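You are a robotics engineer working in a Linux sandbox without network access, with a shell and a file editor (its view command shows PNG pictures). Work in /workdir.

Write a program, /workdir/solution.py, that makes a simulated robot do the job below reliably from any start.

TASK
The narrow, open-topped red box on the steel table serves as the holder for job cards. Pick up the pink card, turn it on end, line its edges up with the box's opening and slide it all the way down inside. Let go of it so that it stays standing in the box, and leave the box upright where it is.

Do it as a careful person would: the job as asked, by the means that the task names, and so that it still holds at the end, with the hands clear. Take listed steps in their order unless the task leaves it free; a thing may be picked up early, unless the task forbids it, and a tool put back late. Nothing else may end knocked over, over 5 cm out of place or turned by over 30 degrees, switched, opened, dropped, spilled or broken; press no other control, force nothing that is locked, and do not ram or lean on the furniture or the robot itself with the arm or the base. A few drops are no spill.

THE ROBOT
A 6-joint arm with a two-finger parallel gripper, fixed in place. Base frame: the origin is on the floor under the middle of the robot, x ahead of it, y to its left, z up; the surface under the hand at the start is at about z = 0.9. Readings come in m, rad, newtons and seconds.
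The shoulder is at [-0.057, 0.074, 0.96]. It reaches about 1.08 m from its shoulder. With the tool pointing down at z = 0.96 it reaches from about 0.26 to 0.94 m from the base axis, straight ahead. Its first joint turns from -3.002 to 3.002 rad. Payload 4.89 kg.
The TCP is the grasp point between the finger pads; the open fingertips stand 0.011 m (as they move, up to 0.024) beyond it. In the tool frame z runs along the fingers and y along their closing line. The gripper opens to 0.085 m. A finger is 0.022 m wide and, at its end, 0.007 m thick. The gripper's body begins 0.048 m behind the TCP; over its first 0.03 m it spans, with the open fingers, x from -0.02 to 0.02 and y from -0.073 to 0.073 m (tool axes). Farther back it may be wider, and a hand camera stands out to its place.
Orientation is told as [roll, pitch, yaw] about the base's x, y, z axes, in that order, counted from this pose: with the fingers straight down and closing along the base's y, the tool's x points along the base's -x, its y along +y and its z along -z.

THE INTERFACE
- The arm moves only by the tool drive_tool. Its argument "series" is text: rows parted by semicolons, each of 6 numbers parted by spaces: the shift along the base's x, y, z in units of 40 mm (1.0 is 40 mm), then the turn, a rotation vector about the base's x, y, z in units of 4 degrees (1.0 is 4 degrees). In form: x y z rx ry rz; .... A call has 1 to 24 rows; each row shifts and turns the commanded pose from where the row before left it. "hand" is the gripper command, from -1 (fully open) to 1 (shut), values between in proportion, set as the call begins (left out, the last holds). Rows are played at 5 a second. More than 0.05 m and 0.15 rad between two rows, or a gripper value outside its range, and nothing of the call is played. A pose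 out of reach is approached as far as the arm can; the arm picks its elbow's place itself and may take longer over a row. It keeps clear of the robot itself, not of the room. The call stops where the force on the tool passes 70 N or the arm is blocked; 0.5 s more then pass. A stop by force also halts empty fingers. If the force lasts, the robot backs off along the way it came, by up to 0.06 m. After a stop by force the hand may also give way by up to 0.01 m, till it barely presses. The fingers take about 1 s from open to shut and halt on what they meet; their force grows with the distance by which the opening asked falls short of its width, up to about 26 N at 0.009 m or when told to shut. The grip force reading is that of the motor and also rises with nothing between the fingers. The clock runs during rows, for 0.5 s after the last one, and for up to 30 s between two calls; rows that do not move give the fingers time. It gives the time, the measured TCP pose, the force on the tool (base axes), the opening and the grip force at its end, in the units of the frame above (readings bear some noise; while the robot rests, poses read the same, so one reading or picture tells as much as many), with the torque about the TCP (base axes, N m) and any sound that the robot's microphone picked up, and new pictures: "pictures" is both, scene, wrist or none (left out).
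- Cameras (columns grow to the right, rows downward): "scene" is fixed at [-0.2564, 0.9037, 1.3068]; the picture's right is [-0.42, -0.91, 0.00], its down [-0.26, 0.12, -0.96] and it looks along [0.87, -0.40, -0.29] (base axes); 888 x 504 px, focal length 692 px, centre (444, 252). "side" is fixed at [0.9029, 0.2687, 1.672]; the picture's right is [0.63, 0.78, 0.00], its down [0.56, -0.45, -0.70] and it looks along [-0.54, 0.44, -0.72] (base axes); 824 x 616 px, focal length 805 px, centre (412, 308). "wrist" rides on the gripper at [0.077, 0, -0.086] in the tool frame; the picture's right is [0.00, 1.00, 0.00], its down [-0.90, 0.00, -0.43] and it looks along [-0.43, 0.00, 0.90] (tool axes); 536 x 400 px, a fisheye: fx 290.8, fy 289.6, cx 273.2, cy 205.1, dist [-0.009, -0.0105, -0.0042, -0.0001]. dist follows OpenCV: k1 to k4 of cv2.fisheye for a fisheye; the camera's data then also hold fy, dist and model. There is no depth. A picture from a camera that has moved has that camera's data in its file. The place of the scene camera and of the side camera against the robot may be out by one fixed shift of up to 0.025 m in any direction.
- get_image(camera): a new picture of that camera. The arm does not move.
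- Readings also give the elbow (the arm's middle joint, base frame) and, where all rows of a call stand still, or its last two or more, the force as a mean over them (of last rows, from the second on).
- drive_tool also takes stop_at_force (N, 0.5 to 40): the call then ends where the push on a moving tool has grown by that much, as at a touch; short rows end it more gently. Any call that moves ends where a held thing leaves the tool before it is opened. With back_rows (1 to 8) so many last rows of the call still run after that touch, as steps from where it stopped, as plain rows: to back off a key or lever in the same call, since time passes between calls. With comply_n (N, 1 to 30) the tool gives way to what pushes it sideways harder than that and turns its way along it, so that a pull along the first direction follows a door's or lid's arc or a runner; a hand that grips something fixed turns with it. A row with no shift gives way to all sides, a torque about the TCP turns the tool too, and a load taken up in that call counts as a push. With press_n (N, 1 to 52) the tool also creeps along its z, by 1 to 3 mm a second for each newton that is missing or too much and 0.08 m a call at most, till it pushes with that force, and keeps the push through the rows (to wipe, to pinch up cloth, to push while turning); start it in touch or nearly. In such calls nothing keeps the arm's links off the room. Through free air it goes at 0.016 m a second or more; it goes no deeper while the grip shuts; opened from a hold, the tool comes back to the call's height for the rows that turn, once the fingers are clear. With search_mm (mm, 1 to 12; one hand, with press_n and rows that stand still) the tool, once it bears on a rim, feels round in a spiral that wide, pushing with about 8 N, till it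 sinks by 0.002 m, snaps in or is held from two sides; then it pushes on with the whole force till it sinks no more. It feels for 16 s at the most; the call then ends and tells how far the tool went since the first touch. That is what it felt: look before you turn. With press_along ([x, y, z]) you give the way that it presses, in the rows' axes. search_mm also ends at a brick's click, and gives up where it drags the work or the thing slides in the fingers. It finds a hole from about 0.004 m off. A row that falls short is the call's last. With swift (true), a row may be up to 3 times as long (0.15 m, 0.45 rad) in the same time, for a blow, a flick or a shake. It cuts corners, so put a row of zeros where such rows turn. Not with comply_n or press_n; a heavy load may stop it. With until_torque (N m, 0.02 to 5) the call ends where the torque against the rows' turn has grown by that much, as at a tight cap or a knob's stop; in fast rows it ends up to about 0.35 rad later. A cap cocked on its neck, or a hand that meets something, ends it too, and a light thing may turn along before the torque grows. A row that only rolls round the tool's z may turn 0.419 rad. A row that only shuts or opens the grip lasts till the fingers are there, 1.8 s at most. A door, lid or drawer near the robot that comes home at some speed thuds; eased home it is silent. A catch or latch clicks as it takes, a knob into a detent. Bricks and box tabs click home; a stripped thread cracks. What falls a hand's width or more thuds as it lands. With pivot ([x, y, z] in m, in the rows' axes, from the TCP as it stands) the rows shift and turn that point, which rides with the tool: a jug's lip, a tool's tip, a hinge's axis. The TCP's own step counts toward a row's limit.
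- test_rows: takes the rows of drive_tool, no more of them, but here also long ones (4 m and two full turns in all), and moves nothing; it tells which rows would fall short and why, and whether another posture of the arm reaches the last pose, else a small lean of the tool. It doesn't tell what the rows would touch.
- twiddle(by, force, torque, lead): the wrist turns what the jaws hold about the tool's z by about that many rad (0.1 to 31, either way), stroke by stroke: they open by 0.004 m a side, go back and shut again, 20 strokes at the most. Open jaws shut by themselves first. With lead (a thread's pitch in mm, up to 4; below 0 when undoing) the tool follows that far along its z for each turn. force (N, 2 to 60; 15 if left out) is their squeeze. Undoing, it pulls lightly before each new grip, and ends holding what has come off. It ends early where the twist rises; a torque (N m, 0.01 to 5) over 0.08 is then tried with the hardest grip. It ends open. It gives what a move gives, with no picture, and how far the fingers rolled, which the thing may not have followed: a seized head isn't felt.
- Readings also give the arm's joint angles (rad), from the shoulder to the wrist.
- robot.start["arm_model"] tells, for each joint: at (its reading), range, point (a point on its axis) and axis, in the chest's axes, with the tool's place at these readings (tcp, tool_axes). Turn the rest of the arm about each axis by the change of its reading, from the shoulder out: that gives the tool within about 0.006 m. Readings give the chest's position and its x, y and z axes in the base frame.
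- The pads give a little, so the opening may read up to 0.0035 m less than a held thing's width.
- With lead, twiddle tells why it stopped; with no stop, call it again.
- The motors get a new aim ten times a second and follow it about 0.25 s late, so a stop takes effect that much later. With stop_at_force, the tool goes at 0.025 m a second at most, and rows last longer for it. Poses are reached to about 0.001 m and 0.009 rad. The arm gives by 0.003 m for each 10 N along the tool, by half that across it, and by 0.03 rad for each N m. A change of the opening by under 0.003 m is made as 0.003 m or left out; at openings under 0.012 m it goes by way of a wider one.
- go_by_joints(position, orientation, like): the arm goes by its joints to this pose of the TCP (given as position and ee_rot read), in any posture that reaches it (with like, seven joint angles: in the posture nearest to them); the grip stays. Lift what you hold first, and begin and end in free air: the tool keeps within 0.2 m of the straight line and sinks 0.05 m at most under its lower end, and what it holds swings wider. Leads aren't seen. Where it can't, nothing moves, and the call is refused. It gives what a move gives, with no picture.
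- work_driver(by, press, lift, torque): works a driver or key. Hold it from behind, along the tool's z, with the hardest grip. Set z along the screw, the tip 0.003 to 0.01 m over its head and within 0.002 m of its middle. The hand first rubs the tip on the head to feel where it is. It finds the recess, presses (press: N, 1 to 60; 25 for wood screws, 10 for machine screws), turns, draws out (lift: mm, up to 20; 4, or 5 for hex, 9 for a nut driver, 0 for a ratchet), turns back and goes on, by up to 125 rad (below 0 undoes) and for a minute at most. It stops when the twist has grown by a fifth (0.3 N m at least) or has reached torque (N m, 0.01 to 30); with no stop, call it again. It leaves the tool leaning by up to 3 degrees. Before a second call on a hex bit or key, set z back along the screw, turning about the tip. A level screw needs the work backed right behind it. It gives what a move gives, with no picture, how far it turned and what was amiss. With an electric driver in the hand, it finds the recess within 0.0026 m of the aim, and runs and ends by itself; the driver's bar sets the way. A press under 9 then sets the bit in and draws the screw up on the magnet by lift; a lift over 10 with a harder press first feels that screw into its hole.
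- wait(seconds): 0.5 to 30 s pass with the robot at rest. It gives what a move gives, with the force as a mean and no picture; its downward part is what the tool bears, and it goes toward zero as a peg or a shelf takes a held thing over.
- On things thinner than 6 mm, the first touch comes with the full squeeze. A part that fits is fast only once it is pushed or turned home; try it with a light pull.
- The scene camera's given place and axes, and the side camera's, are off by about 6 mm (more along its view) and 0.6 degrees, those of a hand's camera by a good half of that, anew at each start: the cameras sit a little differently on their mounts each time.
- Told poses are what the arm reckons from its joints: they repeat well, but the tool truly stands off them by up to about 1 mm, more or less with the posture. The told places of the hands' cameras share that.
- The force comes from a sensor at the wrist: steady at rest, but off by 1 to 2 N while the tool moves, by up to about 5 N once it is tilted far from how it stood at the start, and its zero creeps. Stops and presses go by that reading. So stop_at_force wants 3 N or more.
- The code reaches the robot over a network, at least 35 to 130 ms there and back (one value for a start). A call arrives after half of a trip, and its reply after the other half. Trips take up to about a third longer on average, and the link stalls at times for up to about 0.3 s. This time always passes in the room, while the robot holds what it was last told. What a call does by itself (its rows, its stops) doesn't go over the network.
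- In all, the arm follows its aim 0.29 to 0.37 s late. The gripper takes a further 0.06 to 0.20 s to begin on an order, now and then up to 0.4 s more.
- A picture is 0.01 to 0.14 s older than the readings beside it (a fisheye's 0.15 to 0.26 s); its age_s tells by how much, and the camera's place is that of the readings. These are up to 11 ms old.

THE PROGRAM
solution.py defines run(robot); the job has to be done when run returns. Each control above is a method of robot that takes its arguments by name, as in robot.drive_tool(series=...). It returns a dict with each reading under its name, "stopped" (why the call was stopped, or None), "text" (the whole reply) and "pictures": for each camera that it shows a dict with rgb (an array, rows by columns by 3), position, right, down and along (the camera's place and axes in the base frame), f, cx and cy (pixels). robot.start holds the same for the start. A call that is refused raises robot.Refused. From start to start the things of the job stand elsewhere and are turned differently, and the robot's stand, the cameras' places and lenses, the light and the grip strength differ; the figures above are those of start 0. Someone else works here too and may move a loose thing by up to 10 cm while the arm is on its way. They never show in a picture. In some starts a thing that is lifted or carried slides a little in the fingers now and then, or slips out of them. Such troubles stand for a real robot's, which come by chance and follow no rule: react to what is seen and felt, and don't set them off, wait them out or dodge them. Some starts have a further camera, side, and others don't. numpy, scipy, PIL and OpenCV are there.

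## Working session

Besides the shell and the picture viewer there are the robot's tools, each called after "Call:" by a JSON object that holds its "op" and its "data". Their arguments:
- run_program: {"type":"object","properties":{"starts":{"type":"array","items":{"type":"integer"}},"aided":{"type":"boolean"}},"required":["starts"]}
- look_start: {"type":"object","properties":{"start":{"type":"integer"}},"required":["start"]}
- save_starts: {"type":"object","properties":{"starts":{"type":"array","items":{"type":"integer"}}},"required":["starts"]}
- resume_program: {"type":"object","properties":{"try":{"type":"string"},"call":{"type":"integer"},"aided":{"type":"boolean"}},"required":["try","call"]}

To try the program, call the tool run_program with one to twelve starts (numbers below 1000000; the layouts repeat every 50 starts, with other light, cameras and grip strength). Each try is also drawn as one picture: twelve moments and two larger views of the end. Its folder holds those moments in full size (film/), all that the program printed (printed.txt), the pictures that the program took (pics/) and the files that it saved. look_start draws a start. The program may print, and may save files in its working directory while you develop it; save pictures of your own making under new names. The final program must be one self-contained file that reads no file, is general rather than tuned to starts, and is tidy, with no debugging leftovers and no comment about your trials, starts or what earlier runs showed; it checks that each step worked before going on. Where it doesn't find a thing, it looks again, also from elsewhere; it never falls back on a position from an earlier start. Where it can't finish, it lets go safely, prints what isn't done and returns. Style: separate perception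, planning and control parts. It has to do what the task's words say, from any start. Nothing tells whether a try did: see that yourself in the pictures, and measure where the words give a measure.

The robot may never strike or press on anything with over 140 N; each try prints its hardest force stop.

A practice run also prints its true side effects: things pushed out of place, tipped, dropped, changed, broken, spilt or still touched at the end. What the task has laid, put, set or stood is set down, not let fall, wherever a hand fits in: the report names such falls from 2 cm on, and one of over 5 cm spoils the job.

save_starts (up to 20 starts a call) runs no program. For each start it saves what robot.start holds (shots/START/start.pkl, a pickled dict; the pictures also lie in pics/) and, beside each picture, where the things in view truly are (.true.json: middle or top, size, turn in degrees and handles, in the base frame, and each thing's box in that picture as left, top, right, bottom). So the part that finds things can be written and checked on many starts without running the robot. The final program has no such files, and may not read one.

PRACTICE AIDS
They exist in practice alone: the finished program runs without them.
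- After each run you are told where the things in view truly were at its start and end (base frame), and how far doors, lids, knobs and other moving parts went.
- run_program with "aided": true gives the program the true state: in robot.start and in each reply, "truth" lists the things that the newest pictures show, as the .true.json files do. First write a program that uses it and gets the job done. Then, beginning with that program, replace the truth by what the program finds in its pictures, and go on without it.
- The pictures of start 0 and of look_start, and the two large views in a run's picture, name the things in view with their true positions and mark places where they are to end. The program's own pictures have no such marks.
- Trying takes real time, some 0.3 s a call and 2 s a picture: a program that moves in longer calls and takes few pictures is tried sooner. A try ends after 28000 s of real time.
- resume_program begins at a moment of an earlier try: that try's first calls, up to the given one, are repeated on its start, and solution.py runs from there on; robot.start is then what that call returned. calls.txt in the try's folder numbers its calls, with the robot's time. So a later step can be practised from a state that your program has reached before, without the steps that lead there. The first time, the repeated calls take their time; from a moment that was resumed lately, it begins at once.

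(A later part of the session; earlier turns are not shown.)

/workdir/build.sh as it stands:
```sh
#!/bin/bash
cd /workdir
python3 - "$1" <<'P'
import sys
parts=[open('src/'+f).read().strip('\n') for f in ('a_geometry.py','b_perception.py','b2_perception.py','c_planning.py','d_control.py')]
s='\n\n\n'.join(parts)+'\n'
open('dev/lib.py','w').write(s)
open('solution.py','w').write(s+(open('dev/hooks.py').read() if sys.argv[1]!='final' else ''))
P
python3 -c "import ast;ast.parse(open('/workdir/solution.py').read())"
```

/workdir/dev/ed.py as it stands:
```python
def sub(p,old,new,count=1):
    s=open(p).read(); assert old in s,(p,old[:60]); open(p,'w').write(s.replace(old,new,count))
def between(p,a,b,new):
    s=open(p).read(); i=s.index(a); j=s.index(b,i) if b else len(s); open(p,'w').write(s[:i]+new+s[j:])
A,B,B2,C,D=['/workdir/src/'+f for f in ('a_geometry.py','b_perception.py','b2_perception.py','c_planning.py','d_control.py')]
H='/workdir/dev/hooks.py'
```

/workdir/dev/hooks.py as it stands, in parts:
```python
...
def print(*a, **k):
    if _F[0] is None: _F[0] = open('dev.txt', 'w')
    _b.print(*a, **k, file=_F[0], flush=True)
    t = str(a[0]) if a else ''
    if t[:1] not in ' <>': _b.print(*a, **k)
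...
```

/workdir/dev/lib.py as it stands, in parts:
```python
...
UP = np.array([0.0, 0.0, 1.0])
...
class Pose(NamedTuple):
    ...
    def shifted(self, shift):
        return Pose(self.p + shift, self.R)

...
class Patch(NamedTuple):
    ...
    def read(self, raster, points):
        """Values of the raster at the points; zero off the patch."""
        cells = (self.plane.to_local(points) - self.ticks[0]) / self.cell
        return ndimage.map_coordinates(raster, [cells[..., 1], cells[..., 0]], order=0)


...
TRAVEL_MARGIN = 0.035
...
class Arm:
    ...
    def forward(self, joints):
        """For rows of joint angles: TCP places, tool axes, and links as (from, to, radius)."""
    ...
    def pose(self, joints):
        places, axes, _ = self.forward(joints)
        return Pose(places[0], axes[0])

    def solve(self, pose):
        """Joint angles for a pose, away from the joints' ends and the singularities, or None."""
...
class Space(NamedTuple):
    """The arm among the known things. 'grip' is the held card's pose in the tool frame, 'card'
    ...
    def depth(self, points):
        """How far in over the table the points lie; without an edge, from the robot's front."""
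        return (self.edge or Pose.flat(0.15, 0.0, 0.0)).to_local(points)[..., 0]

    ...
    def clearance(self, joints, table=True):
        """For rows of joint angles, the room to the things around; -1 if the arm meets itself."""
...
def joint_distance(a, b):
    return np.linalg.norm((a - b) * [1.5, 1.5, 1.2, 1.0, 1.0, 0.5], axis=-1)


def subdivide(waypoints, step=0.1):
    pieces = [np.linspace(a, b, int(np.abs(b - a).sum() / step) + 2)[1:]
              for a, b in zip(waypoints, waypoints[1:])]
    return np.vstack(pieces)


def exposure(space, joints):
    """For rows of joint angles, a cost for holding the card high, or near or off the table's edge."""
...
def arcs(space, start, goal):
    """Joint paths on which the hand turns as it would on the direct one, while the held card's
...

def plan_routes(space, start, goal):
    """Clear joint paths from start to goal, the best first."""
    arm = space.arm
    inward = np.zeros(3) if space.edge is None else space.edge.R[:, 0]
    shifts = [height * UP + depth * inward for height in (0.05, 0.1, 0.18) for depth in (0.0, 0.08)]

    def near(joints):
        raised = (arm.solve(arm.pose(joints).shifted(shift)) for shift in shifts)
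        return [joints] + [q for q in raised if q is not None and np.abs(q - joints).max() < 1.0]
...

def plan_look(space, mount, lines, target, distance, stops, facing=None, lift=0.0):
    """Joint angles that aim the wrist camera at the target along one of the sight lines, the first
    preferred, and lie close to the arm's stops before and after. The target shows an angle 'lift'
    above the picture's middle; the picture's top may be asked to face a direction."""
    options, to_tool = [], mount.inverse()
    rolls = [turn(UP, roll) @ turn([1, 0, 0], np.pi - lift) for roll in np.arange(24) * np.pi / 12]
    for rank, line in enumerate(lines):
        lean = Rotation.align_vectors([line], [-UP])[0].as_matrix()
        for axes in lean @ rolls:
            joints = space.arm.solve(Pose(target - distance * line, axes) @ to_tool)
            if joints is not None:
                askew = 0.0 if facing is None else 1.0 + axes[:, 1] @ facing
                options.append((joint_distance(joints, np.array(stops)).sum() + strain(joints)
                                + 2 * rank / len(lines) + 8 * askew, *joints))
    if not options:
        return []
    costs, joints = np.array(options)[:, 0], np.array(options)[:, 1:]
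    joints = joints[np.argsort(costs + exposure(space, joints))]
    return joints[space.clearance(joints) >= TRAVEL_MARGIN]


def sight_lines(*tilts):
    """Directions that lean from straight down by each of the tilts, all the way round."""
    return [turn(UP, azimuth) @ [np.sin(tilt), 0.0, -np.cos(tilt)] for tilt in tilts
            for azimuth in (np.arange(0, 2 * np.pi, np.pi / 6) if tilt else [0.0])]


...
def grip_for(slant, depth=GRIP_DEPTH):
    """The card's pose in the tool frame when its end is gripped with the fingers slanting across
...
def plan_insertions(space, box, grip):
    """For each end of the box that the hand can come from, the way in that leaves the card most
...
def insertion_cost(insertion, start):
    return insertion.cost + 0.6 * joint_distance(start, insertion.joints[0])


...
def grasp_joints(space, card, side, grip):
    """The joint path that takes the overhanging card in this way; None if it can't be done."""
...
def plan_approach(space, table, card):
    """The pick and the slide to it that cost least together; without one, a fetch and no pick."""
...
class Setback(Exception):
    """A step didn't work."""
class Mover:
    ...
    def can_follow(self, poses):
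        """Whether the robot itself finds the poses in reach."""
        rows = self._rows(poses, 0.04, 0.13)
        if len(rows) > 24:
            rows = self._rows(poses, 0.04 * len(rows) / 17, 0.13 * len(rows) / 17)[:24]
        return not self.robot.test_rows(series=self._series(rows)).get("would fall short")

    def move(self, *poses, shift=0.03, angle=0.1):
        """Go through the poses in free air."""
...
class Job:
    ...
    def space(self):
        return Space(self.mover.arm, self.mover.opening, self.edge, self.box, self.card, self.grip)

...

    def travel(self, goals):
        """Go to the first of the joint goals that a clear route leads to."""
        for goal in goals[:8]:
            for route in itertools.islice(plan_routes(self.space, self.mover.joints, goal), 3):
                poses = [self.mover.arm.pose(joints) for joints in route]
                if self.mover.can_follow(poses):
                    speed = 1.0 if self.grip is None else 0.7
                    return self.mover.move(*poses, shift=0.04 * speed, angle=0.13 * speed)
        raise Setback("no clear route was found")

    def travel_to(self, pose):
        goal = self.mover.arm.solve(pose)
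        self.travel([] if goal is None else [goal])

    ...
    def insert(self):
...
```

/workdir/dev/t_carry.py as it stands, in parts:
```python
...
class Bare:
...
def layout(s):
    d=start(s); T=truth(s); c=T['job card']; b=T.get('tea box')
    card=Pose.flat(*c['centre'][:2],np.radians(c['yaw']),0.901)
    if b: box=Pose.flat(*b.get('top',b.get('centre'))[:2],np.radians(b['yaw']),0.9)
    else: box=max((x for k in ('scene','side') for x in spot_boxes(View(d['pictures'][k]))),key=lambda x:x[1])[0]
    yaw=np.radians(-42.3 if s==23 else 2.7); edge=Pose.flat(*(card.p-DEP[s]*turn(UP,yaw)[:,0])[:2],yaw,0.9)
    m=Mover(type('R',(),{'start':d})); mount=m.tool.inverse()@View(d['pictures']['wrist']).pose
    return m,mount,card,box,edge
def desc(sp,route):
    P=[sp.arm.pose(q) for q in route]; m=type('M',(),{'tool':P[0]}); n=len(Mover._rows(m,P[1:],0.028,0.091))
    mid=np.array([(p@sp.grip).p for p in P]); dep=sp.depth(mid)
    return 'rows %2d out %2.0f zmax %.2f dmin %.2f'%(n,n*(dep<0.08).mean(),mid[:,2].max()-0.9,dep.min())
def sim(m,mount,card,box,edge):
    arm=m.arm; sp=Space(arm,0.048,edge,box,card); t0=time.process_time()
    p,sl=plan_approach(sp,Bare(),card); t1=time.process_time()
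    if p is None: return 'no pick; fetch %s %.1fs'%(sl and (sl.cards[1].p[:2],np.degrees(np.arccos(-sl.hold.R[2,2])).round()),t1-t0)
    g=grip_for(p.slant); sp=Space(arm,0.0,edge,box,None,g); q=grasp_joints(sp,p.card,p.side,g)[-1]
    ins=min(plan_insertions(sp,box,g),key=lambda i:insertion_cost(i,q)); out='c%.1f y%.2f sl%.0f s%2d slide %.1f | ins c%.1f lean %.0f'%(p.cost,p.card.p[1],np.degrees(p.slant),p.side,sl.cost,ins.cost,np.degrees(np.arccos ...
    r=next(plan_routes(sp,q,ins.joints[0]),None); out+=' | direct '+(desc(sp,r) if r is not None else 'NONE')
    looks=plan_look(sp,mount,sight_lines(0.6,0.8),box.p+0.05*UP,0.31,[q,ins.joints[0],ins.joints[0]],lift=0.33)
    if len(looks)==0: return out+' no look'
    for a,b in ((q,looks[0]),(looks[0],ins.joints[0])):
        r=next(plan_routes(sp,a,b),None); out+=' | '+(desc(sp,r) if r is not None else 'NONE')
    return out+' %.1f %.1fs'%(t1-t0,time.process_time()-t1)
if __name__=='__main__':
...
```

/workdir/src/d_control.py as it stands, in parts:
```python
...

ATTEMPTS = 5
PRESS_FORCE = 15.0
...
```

```bash
cd /workdir && ./build.sh dev && timeout 550 python dev/t_carry.py "range(30)"
```

```text
 0 c2.1 y0.51 sl62 s-1 slide 1.0 | ins c0.1 lean 7 | direct rows 52 out  9 zmax 0.39 dmin 0.02 | rows 36 out  5 zmax 0.17 dmin 0.02 | rows 10 out  0 zmax 0.21 dmin 0.31 1.4 0.9s
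 1 c1.7 y0.35 sl42 s-1 slide 0.8 | ins c0.0 lean 7 | direct rows 19 out  3 zmax 0.20 dmin 0.02 | rows 20 out  3 zmax 0.14 dmin 0.02 | rows  8 out  0 zmax 0.20 dmin 0.23 1.5 0.6s
 2 c4.0 y0.48 sl62 s-1 slide 1.0 | ins c1.7 lean 7 | direct NONE | rows 36 out  6 zmax 0.15 dmin 0.02 | rows  8 out  0 zmax 0.21 dmin 0.15 1.4 1.0s
 3 c5.1 y0.52 sl62 s-1 slide 0.6 | ins c2.4 lean 16 | direct rows 53 out  7 zmax 0.20 dmin 0.02 | rows 39 out  3 zmax 0.15 dmin 0.02 | rows  8 out  0 zmax 0.20 dmin 0.31 1.4 0.9s
 4 c1.9 y0.48 sl52 s-1 slide 0.9 | ins c0.0 lean 7 | direct NONE | rows 55 out 31 zmax 0.33 dmin -0.15 | rows  9 out  0 zmax 0.21 dmin 0.32 1.5 1.8s
 5 c2.1 y0.35 sl52 s-1 slide 1.2 | ins c0.0 lean 7 | direct rows 51 out 43 zmax 0.35 dmin -0.21 | rows 19 out  2 zmax 0.24 dmin 0.03 | rows 35 out  0 zmax 0.24 dmin 0.09 1.1 1.3s
 6 c3.0 y0.24 sl62 s-1 slide 1.6 | ins c0.0 lean 7 | direct rows 51 out  8 zmax 0.35 dmin 0.02 | rows 29 out  5 zmax 0.20 dmin 0.02 | rows 15 out  0 zmax 0.21 dmin 0.13 2.1 1.7s
 7 c1.9 y0.35 sl52 s-1 slide 1.2 | ins c0.0 lean 7 | direct NONE | rows 23 out  4 zmax 0.17 dmin 0.02 | rows 12 out  0 zmax 0.21 dmin 0.37 1.7 1.2s
 8 c2.4 y0.37 sl62 s-1 slide 0.5 | ins c0.0 lean 7 | direct rows 41 out  5 zmax 0.20 dmin 0.02 | rows 53 out 25 zmax 0.32 dmin 0.02 | rows  8 out  0 zmax 0.20 dmin 0.16 1.5 1.5s
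 9 c2.2 y0.46 sl62 s-1 slide 0.6 | ins c0.0 lean 7 | direct rows 40 out 18 zmax 0.20 dmin 0.02 | rows 34 out  4 zmax 0.14 dmin 0.02 | rows  8 out  0 zmax 0.20 dmin 0.12 1.5 0.7s
10 c2.3 y-0.23 sl52 s 1 slide 1.0 | ins c0.0 lean 7 | direct rows 43 out  4 zmax 0.20 dmin 0.02 | rows 44 out  5 zmax 0.15 dmin 0.02 | rows  8 out  0 zmax 0.21 dmin 0.35 2.0 0.7s
11 c3.6 y0.38 sl52 s-1 slide 0.4 | ins c1.2 lean 12 | direct rows 48 out  4 zmax 0.20 dmin 0.02 | rows 28 out  2 zmax 0.25 dmin 0.03 | rows 29 out  0 zmax 0.25 dmin 0.14 1.8 1.1s
12 c3.1 y0.33 sl52 s-1 slide 0.9 | ins c1.2 lean 12 | direct rows 44 out  3 zmax 0.20 dmin 0.03 | rows 36 out  3 zmax 0.18 dmin 0.03 | rows  8 out  0 zmax 0.21 dmin 0.23 1.6 0.8s
13 c1.7 y0.44 sl52 s-1 slide 0.7 | ins c0.0 lean 7 | direct rows 43 out  5 zmax 0.20 dmin 0.02 | rows 36 out  3 zmax 0.18 dmin 0.03 | rows  9 out  0 zmax 0.21 dmin 0.23 1.3 0.8s
14 c1.9 y0.47 sl52 s-1 slide 0.6 | ins c0.0 lean 7 | direct rows 40 out  4 zmax 0.20 dmin 0.02 | rows 34 out  2 zmax 0.16 dmin 0.03 | rows  8 out  0 zmax 0.21 dmin 0.14 1.3 0.8s
15 c2.4 y0.31 sl62 s-1 slide 0.6 | ins c0.0 lean 7 | direct rows 47 out 47 zmax 0.20 dmin 0.02 | rows 30 out  5 zmax 0.24 dmin 0.02 | rows 40 out  1 zmax 0.24 dmin 0.07 1.4 0.9s
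16 c1.9 y0.46 sl52 s-1 slide 0.7 | ins c0.0 lean 7 | direct rows 43 out 11 zmax 0.31 dmin 0.02 | rows 38 out  5 zmax 0.14 dmin 0.02 | rows  8 out  0 zmax 0.20 dmin 0.39 1.3 1.0s
17 c2.1 y0.33 sl42 s-1 slide 0.8 | ins c0.0 lean 7 | direct rows 44 out 35 zmax 0.35 dmin -0.21 | rows 20 out  2 zmax 0.23 dmin 0.03 | rows 24 out  0 zmax 0.23 dmin 0.10 1.9 1.2s
18 c3.5 y0.44 sl70 s-1 slide 0.7 | ins c1.3 lean 7 | direct rows 48 out 10 zmax 0.37 dmin 0.02 | rows 33 out  7 zmax 0.14 dmin 0.02 | rows  8 out  0 zmax 0.21 dmin 0.38 1.6 0.9s
19 c5.0 y0.45 sl52 s-1 slide 0.9 | ins c3.3 lean 16 | direct rows 39 out 14 zmax 0.30 dmin 0.02 | rows 38 out 12 zmax 0.32 dmin 0.02 | rows  8 out  0 zmax 0.20 dmin 0.17 2.1 1.4s
20 c4.4 y0.47 sl52 s-1 slide 1.5 | ins c2.5 lean 12 | direct NONE | rows 24 out  3 zmax 0.17 dmin 0.02 | rows  7 out  0 zmax 0.21 dmin 0.41 1.7 0.9s
21 c4.5 y0.48 sl62 s-1 slide 0.9 | ins c2.4 lean 16 | direct rows 45 out  6 zmax 0.20 dmin 0.02 | rows 30 out  5 zmax 0.20 dmin 0.02 | rows 12 out  0 zmax 0.20 dmin 0.14 1.7 0.7s
22 c1.8 y0.34 sl52 s-1 slide 0.9 | ins c0.0 lean 7 | direct rows 52 out 27 zmax 0.35 dmin -0.07 | rows 43 out 13 zmax 0.32 dmin 0.02 | rows  8 out  0 zmax 0.20 dmin 0.32 1.7 1.8s
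23 c1.8 y0.16 sl42 s-1 slide 0.8 | ins c0.0 lean 7 | direct rows 38 out 10 zmax 0.27 dmin 0.02 | rows 36 out 15 zmax 0.20 dmin 0.02 | rows  7 out  0 zmax 0.20 dmin 0.20 1.6 1.4s
24 c2.3 y-0.29 sl52 s 1 slide 0.6 | ins c0.0 lean 7 | direct rows 36 out  3 zmax 0.20 dmin 0.02 | rows 32 out  1 zmax 0.14 dmin 0.03 | rows  8 out  0 zmax 0.20 dmin 0.32 1.6 0.9s
25 c2.2 y0.37 sl62 s-1 slide 0.6 | ins c0.0 lean 7 | direct rows 51 out 11 zmax 0.36 dmin 0.02 | rows 27 out  4 zmax 0.26 dmin 0.02 | rows 37 out  0 zmax 0.26 dmin 0.13 1.3 1.3s
26 c5.1 y0.46 sl52 s-1 slide 1.1 | ins c3.0 lean 7 | direct rows 43 out  4 zmax 0.20 dmin 0.02 | rows 41 out  3 zmax 0.17 dmin 0.03 | rows  8 out  0 zmax 0.21 dmin 0.29 1.4 0.9s
27 c2.2 y0.33 sl52 s-1 slide 1.1 | ins c0.0 lean 7 | direct rows 48 out  9 zmax 0.35 dmin 0.02 | rows 53 out 25 zmax 0.32 dmin 0.02 | rows  7 out  0 zmax 0.20 dmin 0.18 1.5 1.7s
28 c2.3 y-0.08 sl52 s 1 slide 0.4 | ins c0.0 lean 7 | direct rows 39 out  4 zmax 0.20 dmin 0.02 | rows 38 out  3 zmax 0.16 dmin 0.02 | rows  8 out  0 zmax 0.21 dmin 0.27 1.9 1.1s
29 c2.2 y0.43 sl52 s-1 slide 0.7 | ins c0.6 lean 7 | direct rows 35 out 27 zmax 0.27 dmin -0.03 | rows 30 out  9 zmax 0.15 dmin 0.02 | rows  8 out  0 zmax 0.21 dmin 0.12 1.5 0.7s
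```

```bash
cd /workdir && cat > dev/t_c2.py <<'E'
import sys; sys.path.insert(0,'/workdir/dev')
from t_carry import *
np.set_printoptions(precision=2,suppress=True,linewidth=200)
for s in eval(sys.argv[1]):
    m,mount,card,box,edge=layout(s); arm=m.arm; sp=Space(arm,0.048,edge,box,card)
    p,sl=plan_approach(sp,Bare(),card)
    g=grip_for(p.slant); sp=Space(arm,0.0,edge,box,None,g); q=grasp_joints(sp,p.card,p.side,g)[-1]
    inss=plan_insertions(sp,box,g); ins=min(inss,key=lambda i:insertion_cost(i,q))
    print(s,'box',box.p[:2],np.degrees(box.yaw).round(),'depth %.2f'%sp.depth(box.p),'pick',p.card.p[:2],'q',q,'room %.3f'%sp.clearance(q)[0])
    for i in inss: print('   ins',i.joints[0],'%.2f %.2f'%(i.cost,insertion_cost(i,q)),'room %.3f'%sp.clearance(i.joints[0])[0])
    looks=plan_look(sp,mount,sight_lines(0.6,0.8),box.p+0.05*UP,0.31,[q,ins.joints[0],ins.joints[0]],lift=0.33)
    for L in looks[:6]:
        o=''
        for a,b in ((q,L),(L,ins.joints[0])):
            r=next(plan_routes(sp,a,b),None); o+=' | '+(desc(sp,r) if r is not None else 'NONE')
        print('   look',L,o)
print(arm.limits)
E
python dev/t_c2.py "[4,8,22,27,19,23]"
```

```text
4 box [0.71 0.52] -10.0 depth 0.47 pick [0.25 0.48] q [1.4  0.81 1.22 0.46 2.45 1.57] room 0.061
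   ins [ 0.73  0.67  1.11  2.39  2.3  -2.54] 0.00 1.80 room 0.028
   look [ 0.85  0.46  1.36  2.24  2.12 -1.6 ]  | rows 55 out 31 zmax 0.33 dmin -0.15 | rows  9 out  0 zmax 0.21 dmin 0.32
   look [ 0.85  0.5   1.26  2.15  2.12 -1.33]  | rows 23 out  2 zmax 0.17 dmin 0.02 | rows 12 out  0 zmax 0.21 dmin 0.34
   look [ 0.85  0.41  1.45  2.33  2.12 -1.89]  | NONE | rows  8 out  0 zmax 0.21 dmin 0.31
   look [ 0.84  0.53  1.16  2.06  2.1  -1.06]  | rows 22 out  2 zmax 0.18 dmin 0.02 | rows 15 out  0 zmax 0.21 dmin 0.36
   look [ 0.83  0.37  1.54  2.41  2.1  -2.18]  | NONE | rows  8 out  0 zmax 0.19 dmin 0.31
   look [ 0.82  0.56  1.08  1.99  2.08 -0.81]  | rows 21 out  2 zmax 0.19 dmin 0.03 | rows 18 out  0 zmax 0.21 dmin 0.38
8 box [0.62 0.52] -165.0 depth 0.34 pick [0.31 0.37] q [1.22 0.62 1.57 0.62 2.46 1.57] room 0.056
   ins [ 0.65  0.39  1.73  3.18  1.86 -2.85] 0.00 2.14 room 0.028
   look [ 0.93  0.23  1.72  2.43  2.12 -2.36]  | rows 53 out 25 zmax 0.32 dmin 0.02 | rows  8 out  0 zmax 0.20 dmin 0.16
   look [ 0.89  0.19  1.78  2.48  2.08 -2.66]  | rows 56 out 27 zmax 0.32 dmin 0.02 | rows  8 out  0 zmax 0.21 dmin 0.16
   look [ 0.95  0.27  1.65  2.36  2.15 -2.06]  | rows 51 out 23 zmax 0.32 dmin 0.02 | rows  9 out  0 zmax 0.21 dmin 0.16
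   look [ 0.85  0.15  1.82  2.51  2.03 -2.96]  | rows 47 out 11 zmax 0.36 dmin 0.02 | rows  8 out  0 zmax 0.21 dmin 0.17
   look [ 0.96  0.32  1.57  2.29  2.16 -1.76]  | rows 47 out 20 zmax 0.33 dmin 0.02 | rows 11 out  0 zmax 0.22 dmin 0.16
   look [ 0.75  0.08  1.9   2.63  1.79 -2.18]  | rows 37 out  3 zmax 0.16 dmin 0.02 | rows  8 out  0 zmax 0.21 dmin 0.17
22 box [0.68 0.35] 134.0 depth 0.45 pick [0.25 0.34] q [1.35 0.51 1.76 0.7  2.5  1.57] room 0.061
   ins [ 0.59  0.44  1.41  2.17  2.44 -1.83] 0.00 1.53 room 0.028
   ins [0.01 0.48 1.19 1.11 0.71 0.34] 3.45 5.18 room 0.028
   look [ 0.79  0.36  1.46  2.01  2.26 -1.63]  | rows 43 out 13 zmax 0.32 dmin 0.02 | rows  8 out  0 zmax 0.20 dmin 0.32
   look [ 0.79  0.41  1.37  1.93  2.26 -1.34]  | rows 36 out 13 zmax 0.33 dmin 0.02 | rows  8 out  0 zmax 0.21 dmin 0.34
   look [ 0.67  0.19  1.66  2.3   2.04 -1.24]  | rows 23 out  2 zmax 0.18 dmin 0.02 | rows  9 out  0 zmax 0.21 dmin 0.34
   look [ 0.78  0.31  1.55  2.09  2.26 -1.92]  | rows 44 out 15 zmax 0.32 dmin 0.02 | rows  8 out  0 zmax 0.20 dmin 0.30
   look [ 0.65  0.22  1.59  2.23  2.02 -0.98]  | rows 22 out  2 zmax 0.19 dmin 0.02 | rows 12 out  0 zmax 0.21 dmin 0.36
   look [ 0.68  0.16  1.74  2.38  2.05 -1.51]  | rows 24 out  2 zmax 0.17 dmin 0.02 | rows  8 out  0 zmax 0.21 dmin 0.32
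27 box [0.57 0.64] 24.0 depth 0.34 pick [0.26 0.33] q [1.34 0.51 1.77 0.71 2.51 1.57] room 0.061
   ins [ 0.88  0.54  1.37  2.74  2.   -2.93] 0.00 1.91 room 0.028
   look [ 1.08  0.39  1.48  2.29  2.17 -2.46]  | rows 53 out 25 zmax 0.32 dmin 0.02 | rows  7 out  0 zmax 0.20 dmin 0.18
   look [ 1.1   0.44  1.41  2.22  2.19 -2.16]  | rows 51 out 23 zmax 0.32 dmin 0.02 | rows  8 out  0 zmax 0.20 dmin 0.17
   look [ 1.05  0.35  1.54  2.33  2.13 -2.76]  | rows 56 out 28 zmax 0.33 dmin 0.02 | rows  8 out  0 zmax 0.21 dmin 0.18
   look [ 1.12  0.49  1.32  2.14  2.21 -1.86]  | rows 47 out 19 zmax 0.32 dmin 0.02 | rows  9 out  0 zmax 0.20 dmin 0.17
   look [ 0.98  0.27  1.65  2.52  1.92 -1.99]  | rows 32 out  6 zmax 0.16 dmin 0.02 | rows 10 out  0 zmax 0.21 dmin 0.18
   look [ 1.12  0.54  1.22  2.05  2.22 -1.58]  | rows 44 out 17 zmax 0.33 dmin 0.02 | rows 12 out  0 zmax 0.21 dmin 0.18
19 box [0.42 0.91] 142.0 depth 0.19 pick [0.27 0.45] q [1.36 0.73 1.37 0.53 2.49 1.57] room 0.061
   ins [0.84 0.89 0.73 1.98 0.64 1.46] 3.32 4.89 room 0.028
   look [0.7  0.82 0.73 1.7  0.87 1.8 ]  | rows 38 out 12 zmax 0.32 dmin 0.02 | rows  8 out  0 zmax 0.20 dmin 0.17
   look [0.71 0.75 0.86 1.8  0.88 2.09]  | rows 41 out 13 zmax 0.31 dmin 0.02 | rows 10 out  0 zmax 0.20 dmin 0.17
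   look [0.78 0.72 0.87 1.98 1.05 1.11]  | rows 30 out  8 zmax 0.18 dmin 0.02 | rows  8 out  0 zmax 0.21 dmin 0.17
   look [0.77 0.66 1.   2.08 1.04 1.38]  | rows 31 out  4 zmax 0.17 dmin 0.02 | rows  7 out  0 zmax 0.21 dmin 0.17
   look [0.79 0.78 0.73 1.87 1.07 0.85]  | rows 36 out  8 zmax 0.36 dmin 0.02 | rows  9 out  0 zmax 0.21 dmin 0.17
   look [0.72 0.69 0.95 1.88 0.9  2.39]  | rows 36 out 11 zmax 0.15 dmin 0.02 | rows 15 out  0 zmax 0.20 dmin 0.17
23 box [0.85 0.06] -87.0 depth 0.34 pick [0.5  0.16] q [0.57 0.71 1.42 0.55 2.46 1.57] room 0.059
   ins [ 0.12  0.7   0.84  1.6   2.31 -1.47] 0.00 1.25 room 0.028
   ins [-0.32  0.69  0.8   1.27  0.86  1.07] 0.45 1.85 room 0.028
   look [ 0.32  0.64  1.    1.74  2.27 -1.26]  | rows 36 out 15 zmax 0.20 dmin 0.02 | rows  7 out  0 zmax 0.20 dmin 0.20
   look [ 0.33  0.58  1.12  1.83  2.27 -1.54]  | rows 43 out 16 zmax 0.32 dmin 0.02 | rows  7 out  0 zmax 0.19 dmin 0.20
   look [ 0.28  0.8   0.64  1.49  2.21 -0.49]  | rows 17 out  6 zmax 0.18 dmin 0.02 | rows 17 out  0 zmax 0.31 dmin 0.26
   look [ 0.3   0.75  0.72  1.37  2.22 -2.32]  | rows 40 out 23 zmax 0.22 dmin 0.02 | rows 12 out  0 zmax 0.21 dmin 0.20
   look [ 0.32  0.53  1.23  1.92  2.27 -1.83]  | rows 45 out 18 zmax 0.32 dmin 0.02 | rows  8 out  0 zmax 0.20 dmin 0.18
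   look [ 0.31  0.82  0.6   1.28  2.24 -2.02]  | rows 39 out 21 zmax 0.20 dmin 0.02 | rows 10 out  0 zmax 0.21 dmin 0.20
[[-2.97  2.97]
 [-1.66  1.95]
 [ 0.03  2.86]
 [-1.15  4.76]
 [-2.97  2.97]
 [-3.05  3.05]]
```

```bash
cd /workdir && cat > /tmp/e1.py <<'E'
import sys; sys.path.insert(0,'/workdir/dev')
from ed import *
between(C,'def plan_routes(','def plan_look(','''def direct_ways(space, start, goal):
    """Joint paths that go straight to the goal, rising first or last or not at all."""
    inward = np.zeros(3) if space.edge is None else space.edge.R[:, 0]
    shifts = [height * UP + depth * inward for height in (0.05, 0.1, 0.18) for depth in (0.0, 0.08)]

    def near(joints):
        raised = (space.arm.solve(space.arm.pose(joints).shifted(shift)) for shift in shifts)
        return [joints] + [q for q in raised if q is not None and np.abs(q - joints).max() < 1.0]

    ways = [[start, a, b, goal] for a, b in itertools.product(near(start), near(goal))]
    return ways if space.grip is None else ways + list(arcs(space, start, goal))


def detours(space, start, goal):
    """Joint paths by way of postures scattered round the direct one."""
    noise = np.random.default_rng(0).normal(size=(150, 6)) * [0.3, 0.3, 0.3, 0.5, 0.4, 0.3]
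    middles = np.clip((start + goal) / 2 + noise,
                      [-2.5, 0.0, 0.4, 0.0, 0.5, -2.9], [2.5, 1.2, 2.4, 3.2, 2.6, 2.9])
    ways = itertools.cycle(way for way in direct_ways(space, start, goal) if len(way) == 4)
    return [[*way[:2], middle, *way[2:]] for middle, way in zip(middles, ways)]


def is_clear(space, path):
    """Whether a joint path keeps its margin, which may be smaller near a tight start or end."""
    room = space.clearance(path)
    places, _, _ = space.arm.forward(path)
    needed = np.minimum.reduce([
        np.full(len(path), TRAVEL_MARGIN),
        room[0] - 0.003 + 0.2 * np.linalg.norm(places - places[0], axis=1),
        room[-1] - 0.003 + 0.2 * np.linalg.norm(places - places[-1], axis=1)])
    return (room >= needed).all() and room[5:].min(initial=0) >= 0


def plan_routes(space, start, goals):
    """Clear joint paths from start to the goals, the best first; early goals are preferred."""
    for candidates in (direct_ways, detours):
        rated = []
        for rank, goal in enumerate(goals):
            for waypoints in candidates(space, start, goal):
                path = subdivide(waypoints)
                cost = joint_distance(path[1:], path[:-1]) @ (1 + exposure(space, path[1:]))
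                rated.append((cost + 0.4 * rank, path))
        paths = (path for _, path in sorted(rated, key=lambda entry: entry[0]))
        yield from (path for path in paths if is_clear(space, path))


''')
between(D,'    def travel(self, goals):','    def travel_to','''    def travel(self, goals):
        """Go to one of the joint goals by a clear route."""
        for route in itertools.islice(plan_routes(self.space, self.mover.joints, goals[:8]), 12):
            poses = [self.mover.arm.pose(joints) for joints in route]
            if self.mover.can_follow(poses):
                speed = 1.0 if self.grip is None else 0.7
                return self.mover.move(*poses, shift=0.04 * speed, angle=0.13 * speed)
        raise Setback("no clear route was found")

''')
s=open('/workdir/dev/t_carry.py').read()
s=s.replace("r=next(plan_routes(sp,q,ins.joints[0]),None); out+=' | direct '+(desc(sp,r) if r is not None else 'NONE')","pass")
s=s.replace("""    for a,b in ((q,looks[0]),(looks[0],ins.joints[0])):
        r=next(plan_routes(sp,a,b),None); out+=' | '+(desc(sp,r) if r is not None else 'NONE')
""","""    for goals in (looks[:8],[ins.joints[0]]):
        r=next(plan_routes(sp,q,goals),None); out+=' | '+(desc(sp,r) if r is not None else 'NONE')
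        if r is None: break
        q=r[-1]
""")
open('/workdir/dev/t_carry.py','w').write(s)
E
python /tmp/e1.py && ./build.sh dev && timeout 550 python dev/t_carry.py "range(30)"
```

```text
 0 c2.1 y0.51 sl62 s-1 slide 1.0 | ins c0.1 lean 7 | rows 36 out  5 zmax 0.17 dmin 0.02 | rows 10 out  0 zmax 0.21 dmin 0.31 1.5 0.7s
 1 c1.7 y0.35 sl42 s-1 slide 0.8 | ins c0.0 lean 7 | rows 20 out  3 zmax 0.14 dmin 0.02 | rows  8 out  0 zmax 0.20 dmin 0.23 1.4 1.0s
 2 c4.0 y0.48 sl62 s-1 slide 1.0 | ins c1.7 lean 7 | rows 32 out  3 zmax 0.16 dmin 0.02 | rows  9 out  0 zmax 0.21 dmin 0.14 1.2 0.6s
 3 c5.1 y0.52 sl62 s-1 slide 0.6 | ins c2.4 lean 16 | rows 39 out  3 zmax 0.15 dmin 0.02 | rows  8 out  0 zmax 0.20 dmin 0.31 1.2 0.8s
 4 c1.9 y0.48 sl52 s-1 slide 0.9 | ins c0.0 lean 7 | rows 23 out  2 zmax 0.17 dmin 0.02 | rows 12 out  0 zmax 0.21 dmin 0.34 1.3 0.9s
 5 c2.1 y0.35 sl52 s-1 slide 1.2 | ins c0.0 lean 7 | rows 19 out  2 zmax 0.24 dmin 0.03 | rows 35 out  0 zmax 0.24 dmin 0.09 1.0 1.0s
 6 c3.0 y0.24 sl62 s-1 slide 1.6 | ins c0.0 lean 7 | rows 29 out  5 zmax 0.20 dmin 0.02 | rows 15 out  0 zmax 0.21 dmin 0.13 1.9 1.1s
 7 c1.9 y0.35 sl52 s-1 slide 1.2 | ins c0.0 lean 7 | rows 22 out  2 zmax 0.18 dmin 0.02 | rows 15 out  0 zmax 0.21 dmin 0.39 1.7 1.0s
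 8 c2.4 y0.37 sl62 s-1 slide 0.5 | ins c0.0 lean 7 | rows 37 out  3 zmax 0.16 dmin 0.02 | rows  8 out  0 zmax 0.21 dmin 0.17 1.5 1.4s
 9 c2.2 y0.46 sl62 s-1 slide 0.6 | ins c0.0 lean 7 | rows 34 out  4 zmax 0.14 dmin 0.02 | rows  8 out  0 zmax 0.20 dmin 0.12 1.3 0.8s
10 c2.3 y-0.23 sl52 s 1 slide 1.0 | ins c0.0 lean 7 | rows 44 out  5 zmax 0.15 dmin 0.02 | rows  8 out  0 zmax 0.21 dmin 0.35 2.0 1.0s
11 c3.6 y0.38 sl52 s-1 slide 0.4 | ins c1.2 lean 12 | rows 22 out  2 zmax 0.24 dmin 0.03 | rows 32 out  0 zmax 0.24 dmin 0.13 1.6 1.1s
12 c3.1 y0.33 sl52 s-1 slide 0.9 | ins c1.2 lean 12 | rows 36 out  3 zmax 0.18 dmin 0.03 | rows  8 out  0 zmax 0.21 dmin 0.23 1.6 1.0s
13 c1.7 y0.44 sl52 s-1 slide 0.7 | ins c0.0 lean 7 | rows 36 out  3 zmax 0.18 dmin 0.03 | rows  9 out  0 zmax 0.21 dmin 0.23 1.4 1.0s
14 c1.9 y0.47 sl52 s-1 slide 0.6 | ins c0.0 lean 7 | rows 34 out  2 zmax 0.16 dmin 0.03 | rows  8 out  0 zmax 0.21 dmin 0.14 1.5 1.0s
15 c2.4 y0.31 sl62 s-1 slide 0.6 | ins c0.0 lean 7 | rows 30 out  5 zmax 0.24 dmin 0.02 | rows 40 out  1 zmax 0.24 dmin 0.07 1.5 1.0s
16 c1.9 y0.46 sl52 s-1 slide 0.7 | ins c0.0 lean 7 | rows 38 out  5 zmax 0.14 dmin 0.02 | rows  8 out  0 zmax 0.20 dmin 0.39 1.4 0.9s
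17 c2.1 y0.33 sl42 s-1 slide 0.8 | ins c0.0 lean 7 | rows 20 out  2 zmax 0.23 dmin 0.03 | rows 24 out  0 zmax 0.23 dmin 0.10 1.7 1.0s
18 c3.5 y0.44 sl70 s-1 slide 0.7 | ins c1.3 lean 7 | rows 33 out  7 zmax 0.14 dmin 0.02 | rows  8 out  0 zmax 0.21 dmin 0.38 1.5 0.7s
19 c5.0 y0.45 sl52 s-1 slide 0.9 | ins c3.3 lean 16 | rows 31 out  4 zmax 0.17 dmin 0.02 | rows  7 out  0 zmax 0.21 dmin 0.17 1.6 0.7s
20 c4.4 y0.47 sl52 s-1 slide 1.5 | ins c2.5 lean 12 | rows 24 out  3 zmax 0.17 dmin 0.02 | rows  7 out  0 zmax 0.21 dmin 0.41 1.5 0.9s
21 c4.5 y0.48 sl62 s-1 slide 0.9 | ins c2.4 lean 16 | rows 30 out  4 zmax 0.23 dmin 0.02 | rows 16 out  0 zmax 0.23 dmin 0.12 1.4 0.9s
22 c1.8 y0.34 sl52 s-1 slide 0.9 | ins c0.0 lean 7 | rows 23 out  2 zmax 0.18 dmin 0.02 | rows  9 out  0 zmax 0.21 dmin 0.34 1.8 1.1s
23 c1.8 y0.16 sl42 s-1 slide 0.8 | ins c0.0 lean 7 | rows 17 out  6 zmax 0.18 dmin 0.02 | rows 21 out  0 zmax 0.40 dmin 0.18 1.7 1.3s
24 c2.3 y-0.29 sl52 s 1 slide 0.6 | ins c0.0 lean 7 | rows 32 out  1 zmax 0.14 dmin 0.03 | rows  8 out  0 zmax 0.20 dmin 0.32 1.9 1.1s
25 c2.2 y0.37 sl62 s-1 slide 0.6 | ins c0.0 lean 7 | rows 23 out  4 zmax 0.26 dmin 0.02 | rows 41 out  0 zmax 0.25 dmin 0.13 1.5 1.0s
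26 c5.1 y0.46 sl52 s-1 slide 1.1 | ins c3.0 lean 7 | rows 41 out  3 zmax 0.17 dmin 0.03 | rows  8 out  0 zmax 0.21 dmin 0.29 1.6 1.0s
27 c2.2 y0.33 sl52 s-1 slide 1.1 | ins c0.0 lean 7 | rows 32 out  6 zmax 0.16 dmin 0.02 | rows 10 out  0 zmax 0.21 dmin 0.18 1.6 1.3s
28 c2.3 y-0.08 sl52 s 1 slide 0.4 | ins c0.0 lean 7 | rows 28 out  3 zmax 0.14 dmin 0.02 | rows  8 out  0 zmax 0.20 dmin 0.28 1.8 1.1s
29 c2.2 y0.43 sl52 s-1 slide 0.7 | ins c0.6 lean 7 | rows 30 out  9 zmax 0.15 dmin 0.02 | rows  8 out  0 zmax 0.21 dmin 0.12 1.7 0.8s
```

```bash
cd /workdir && sed -i 's/^ATTEMPTS = 5/ATTEMPTS = 8/' src/d_control.py && ./build.sh dev
```

```text
(no output)
```

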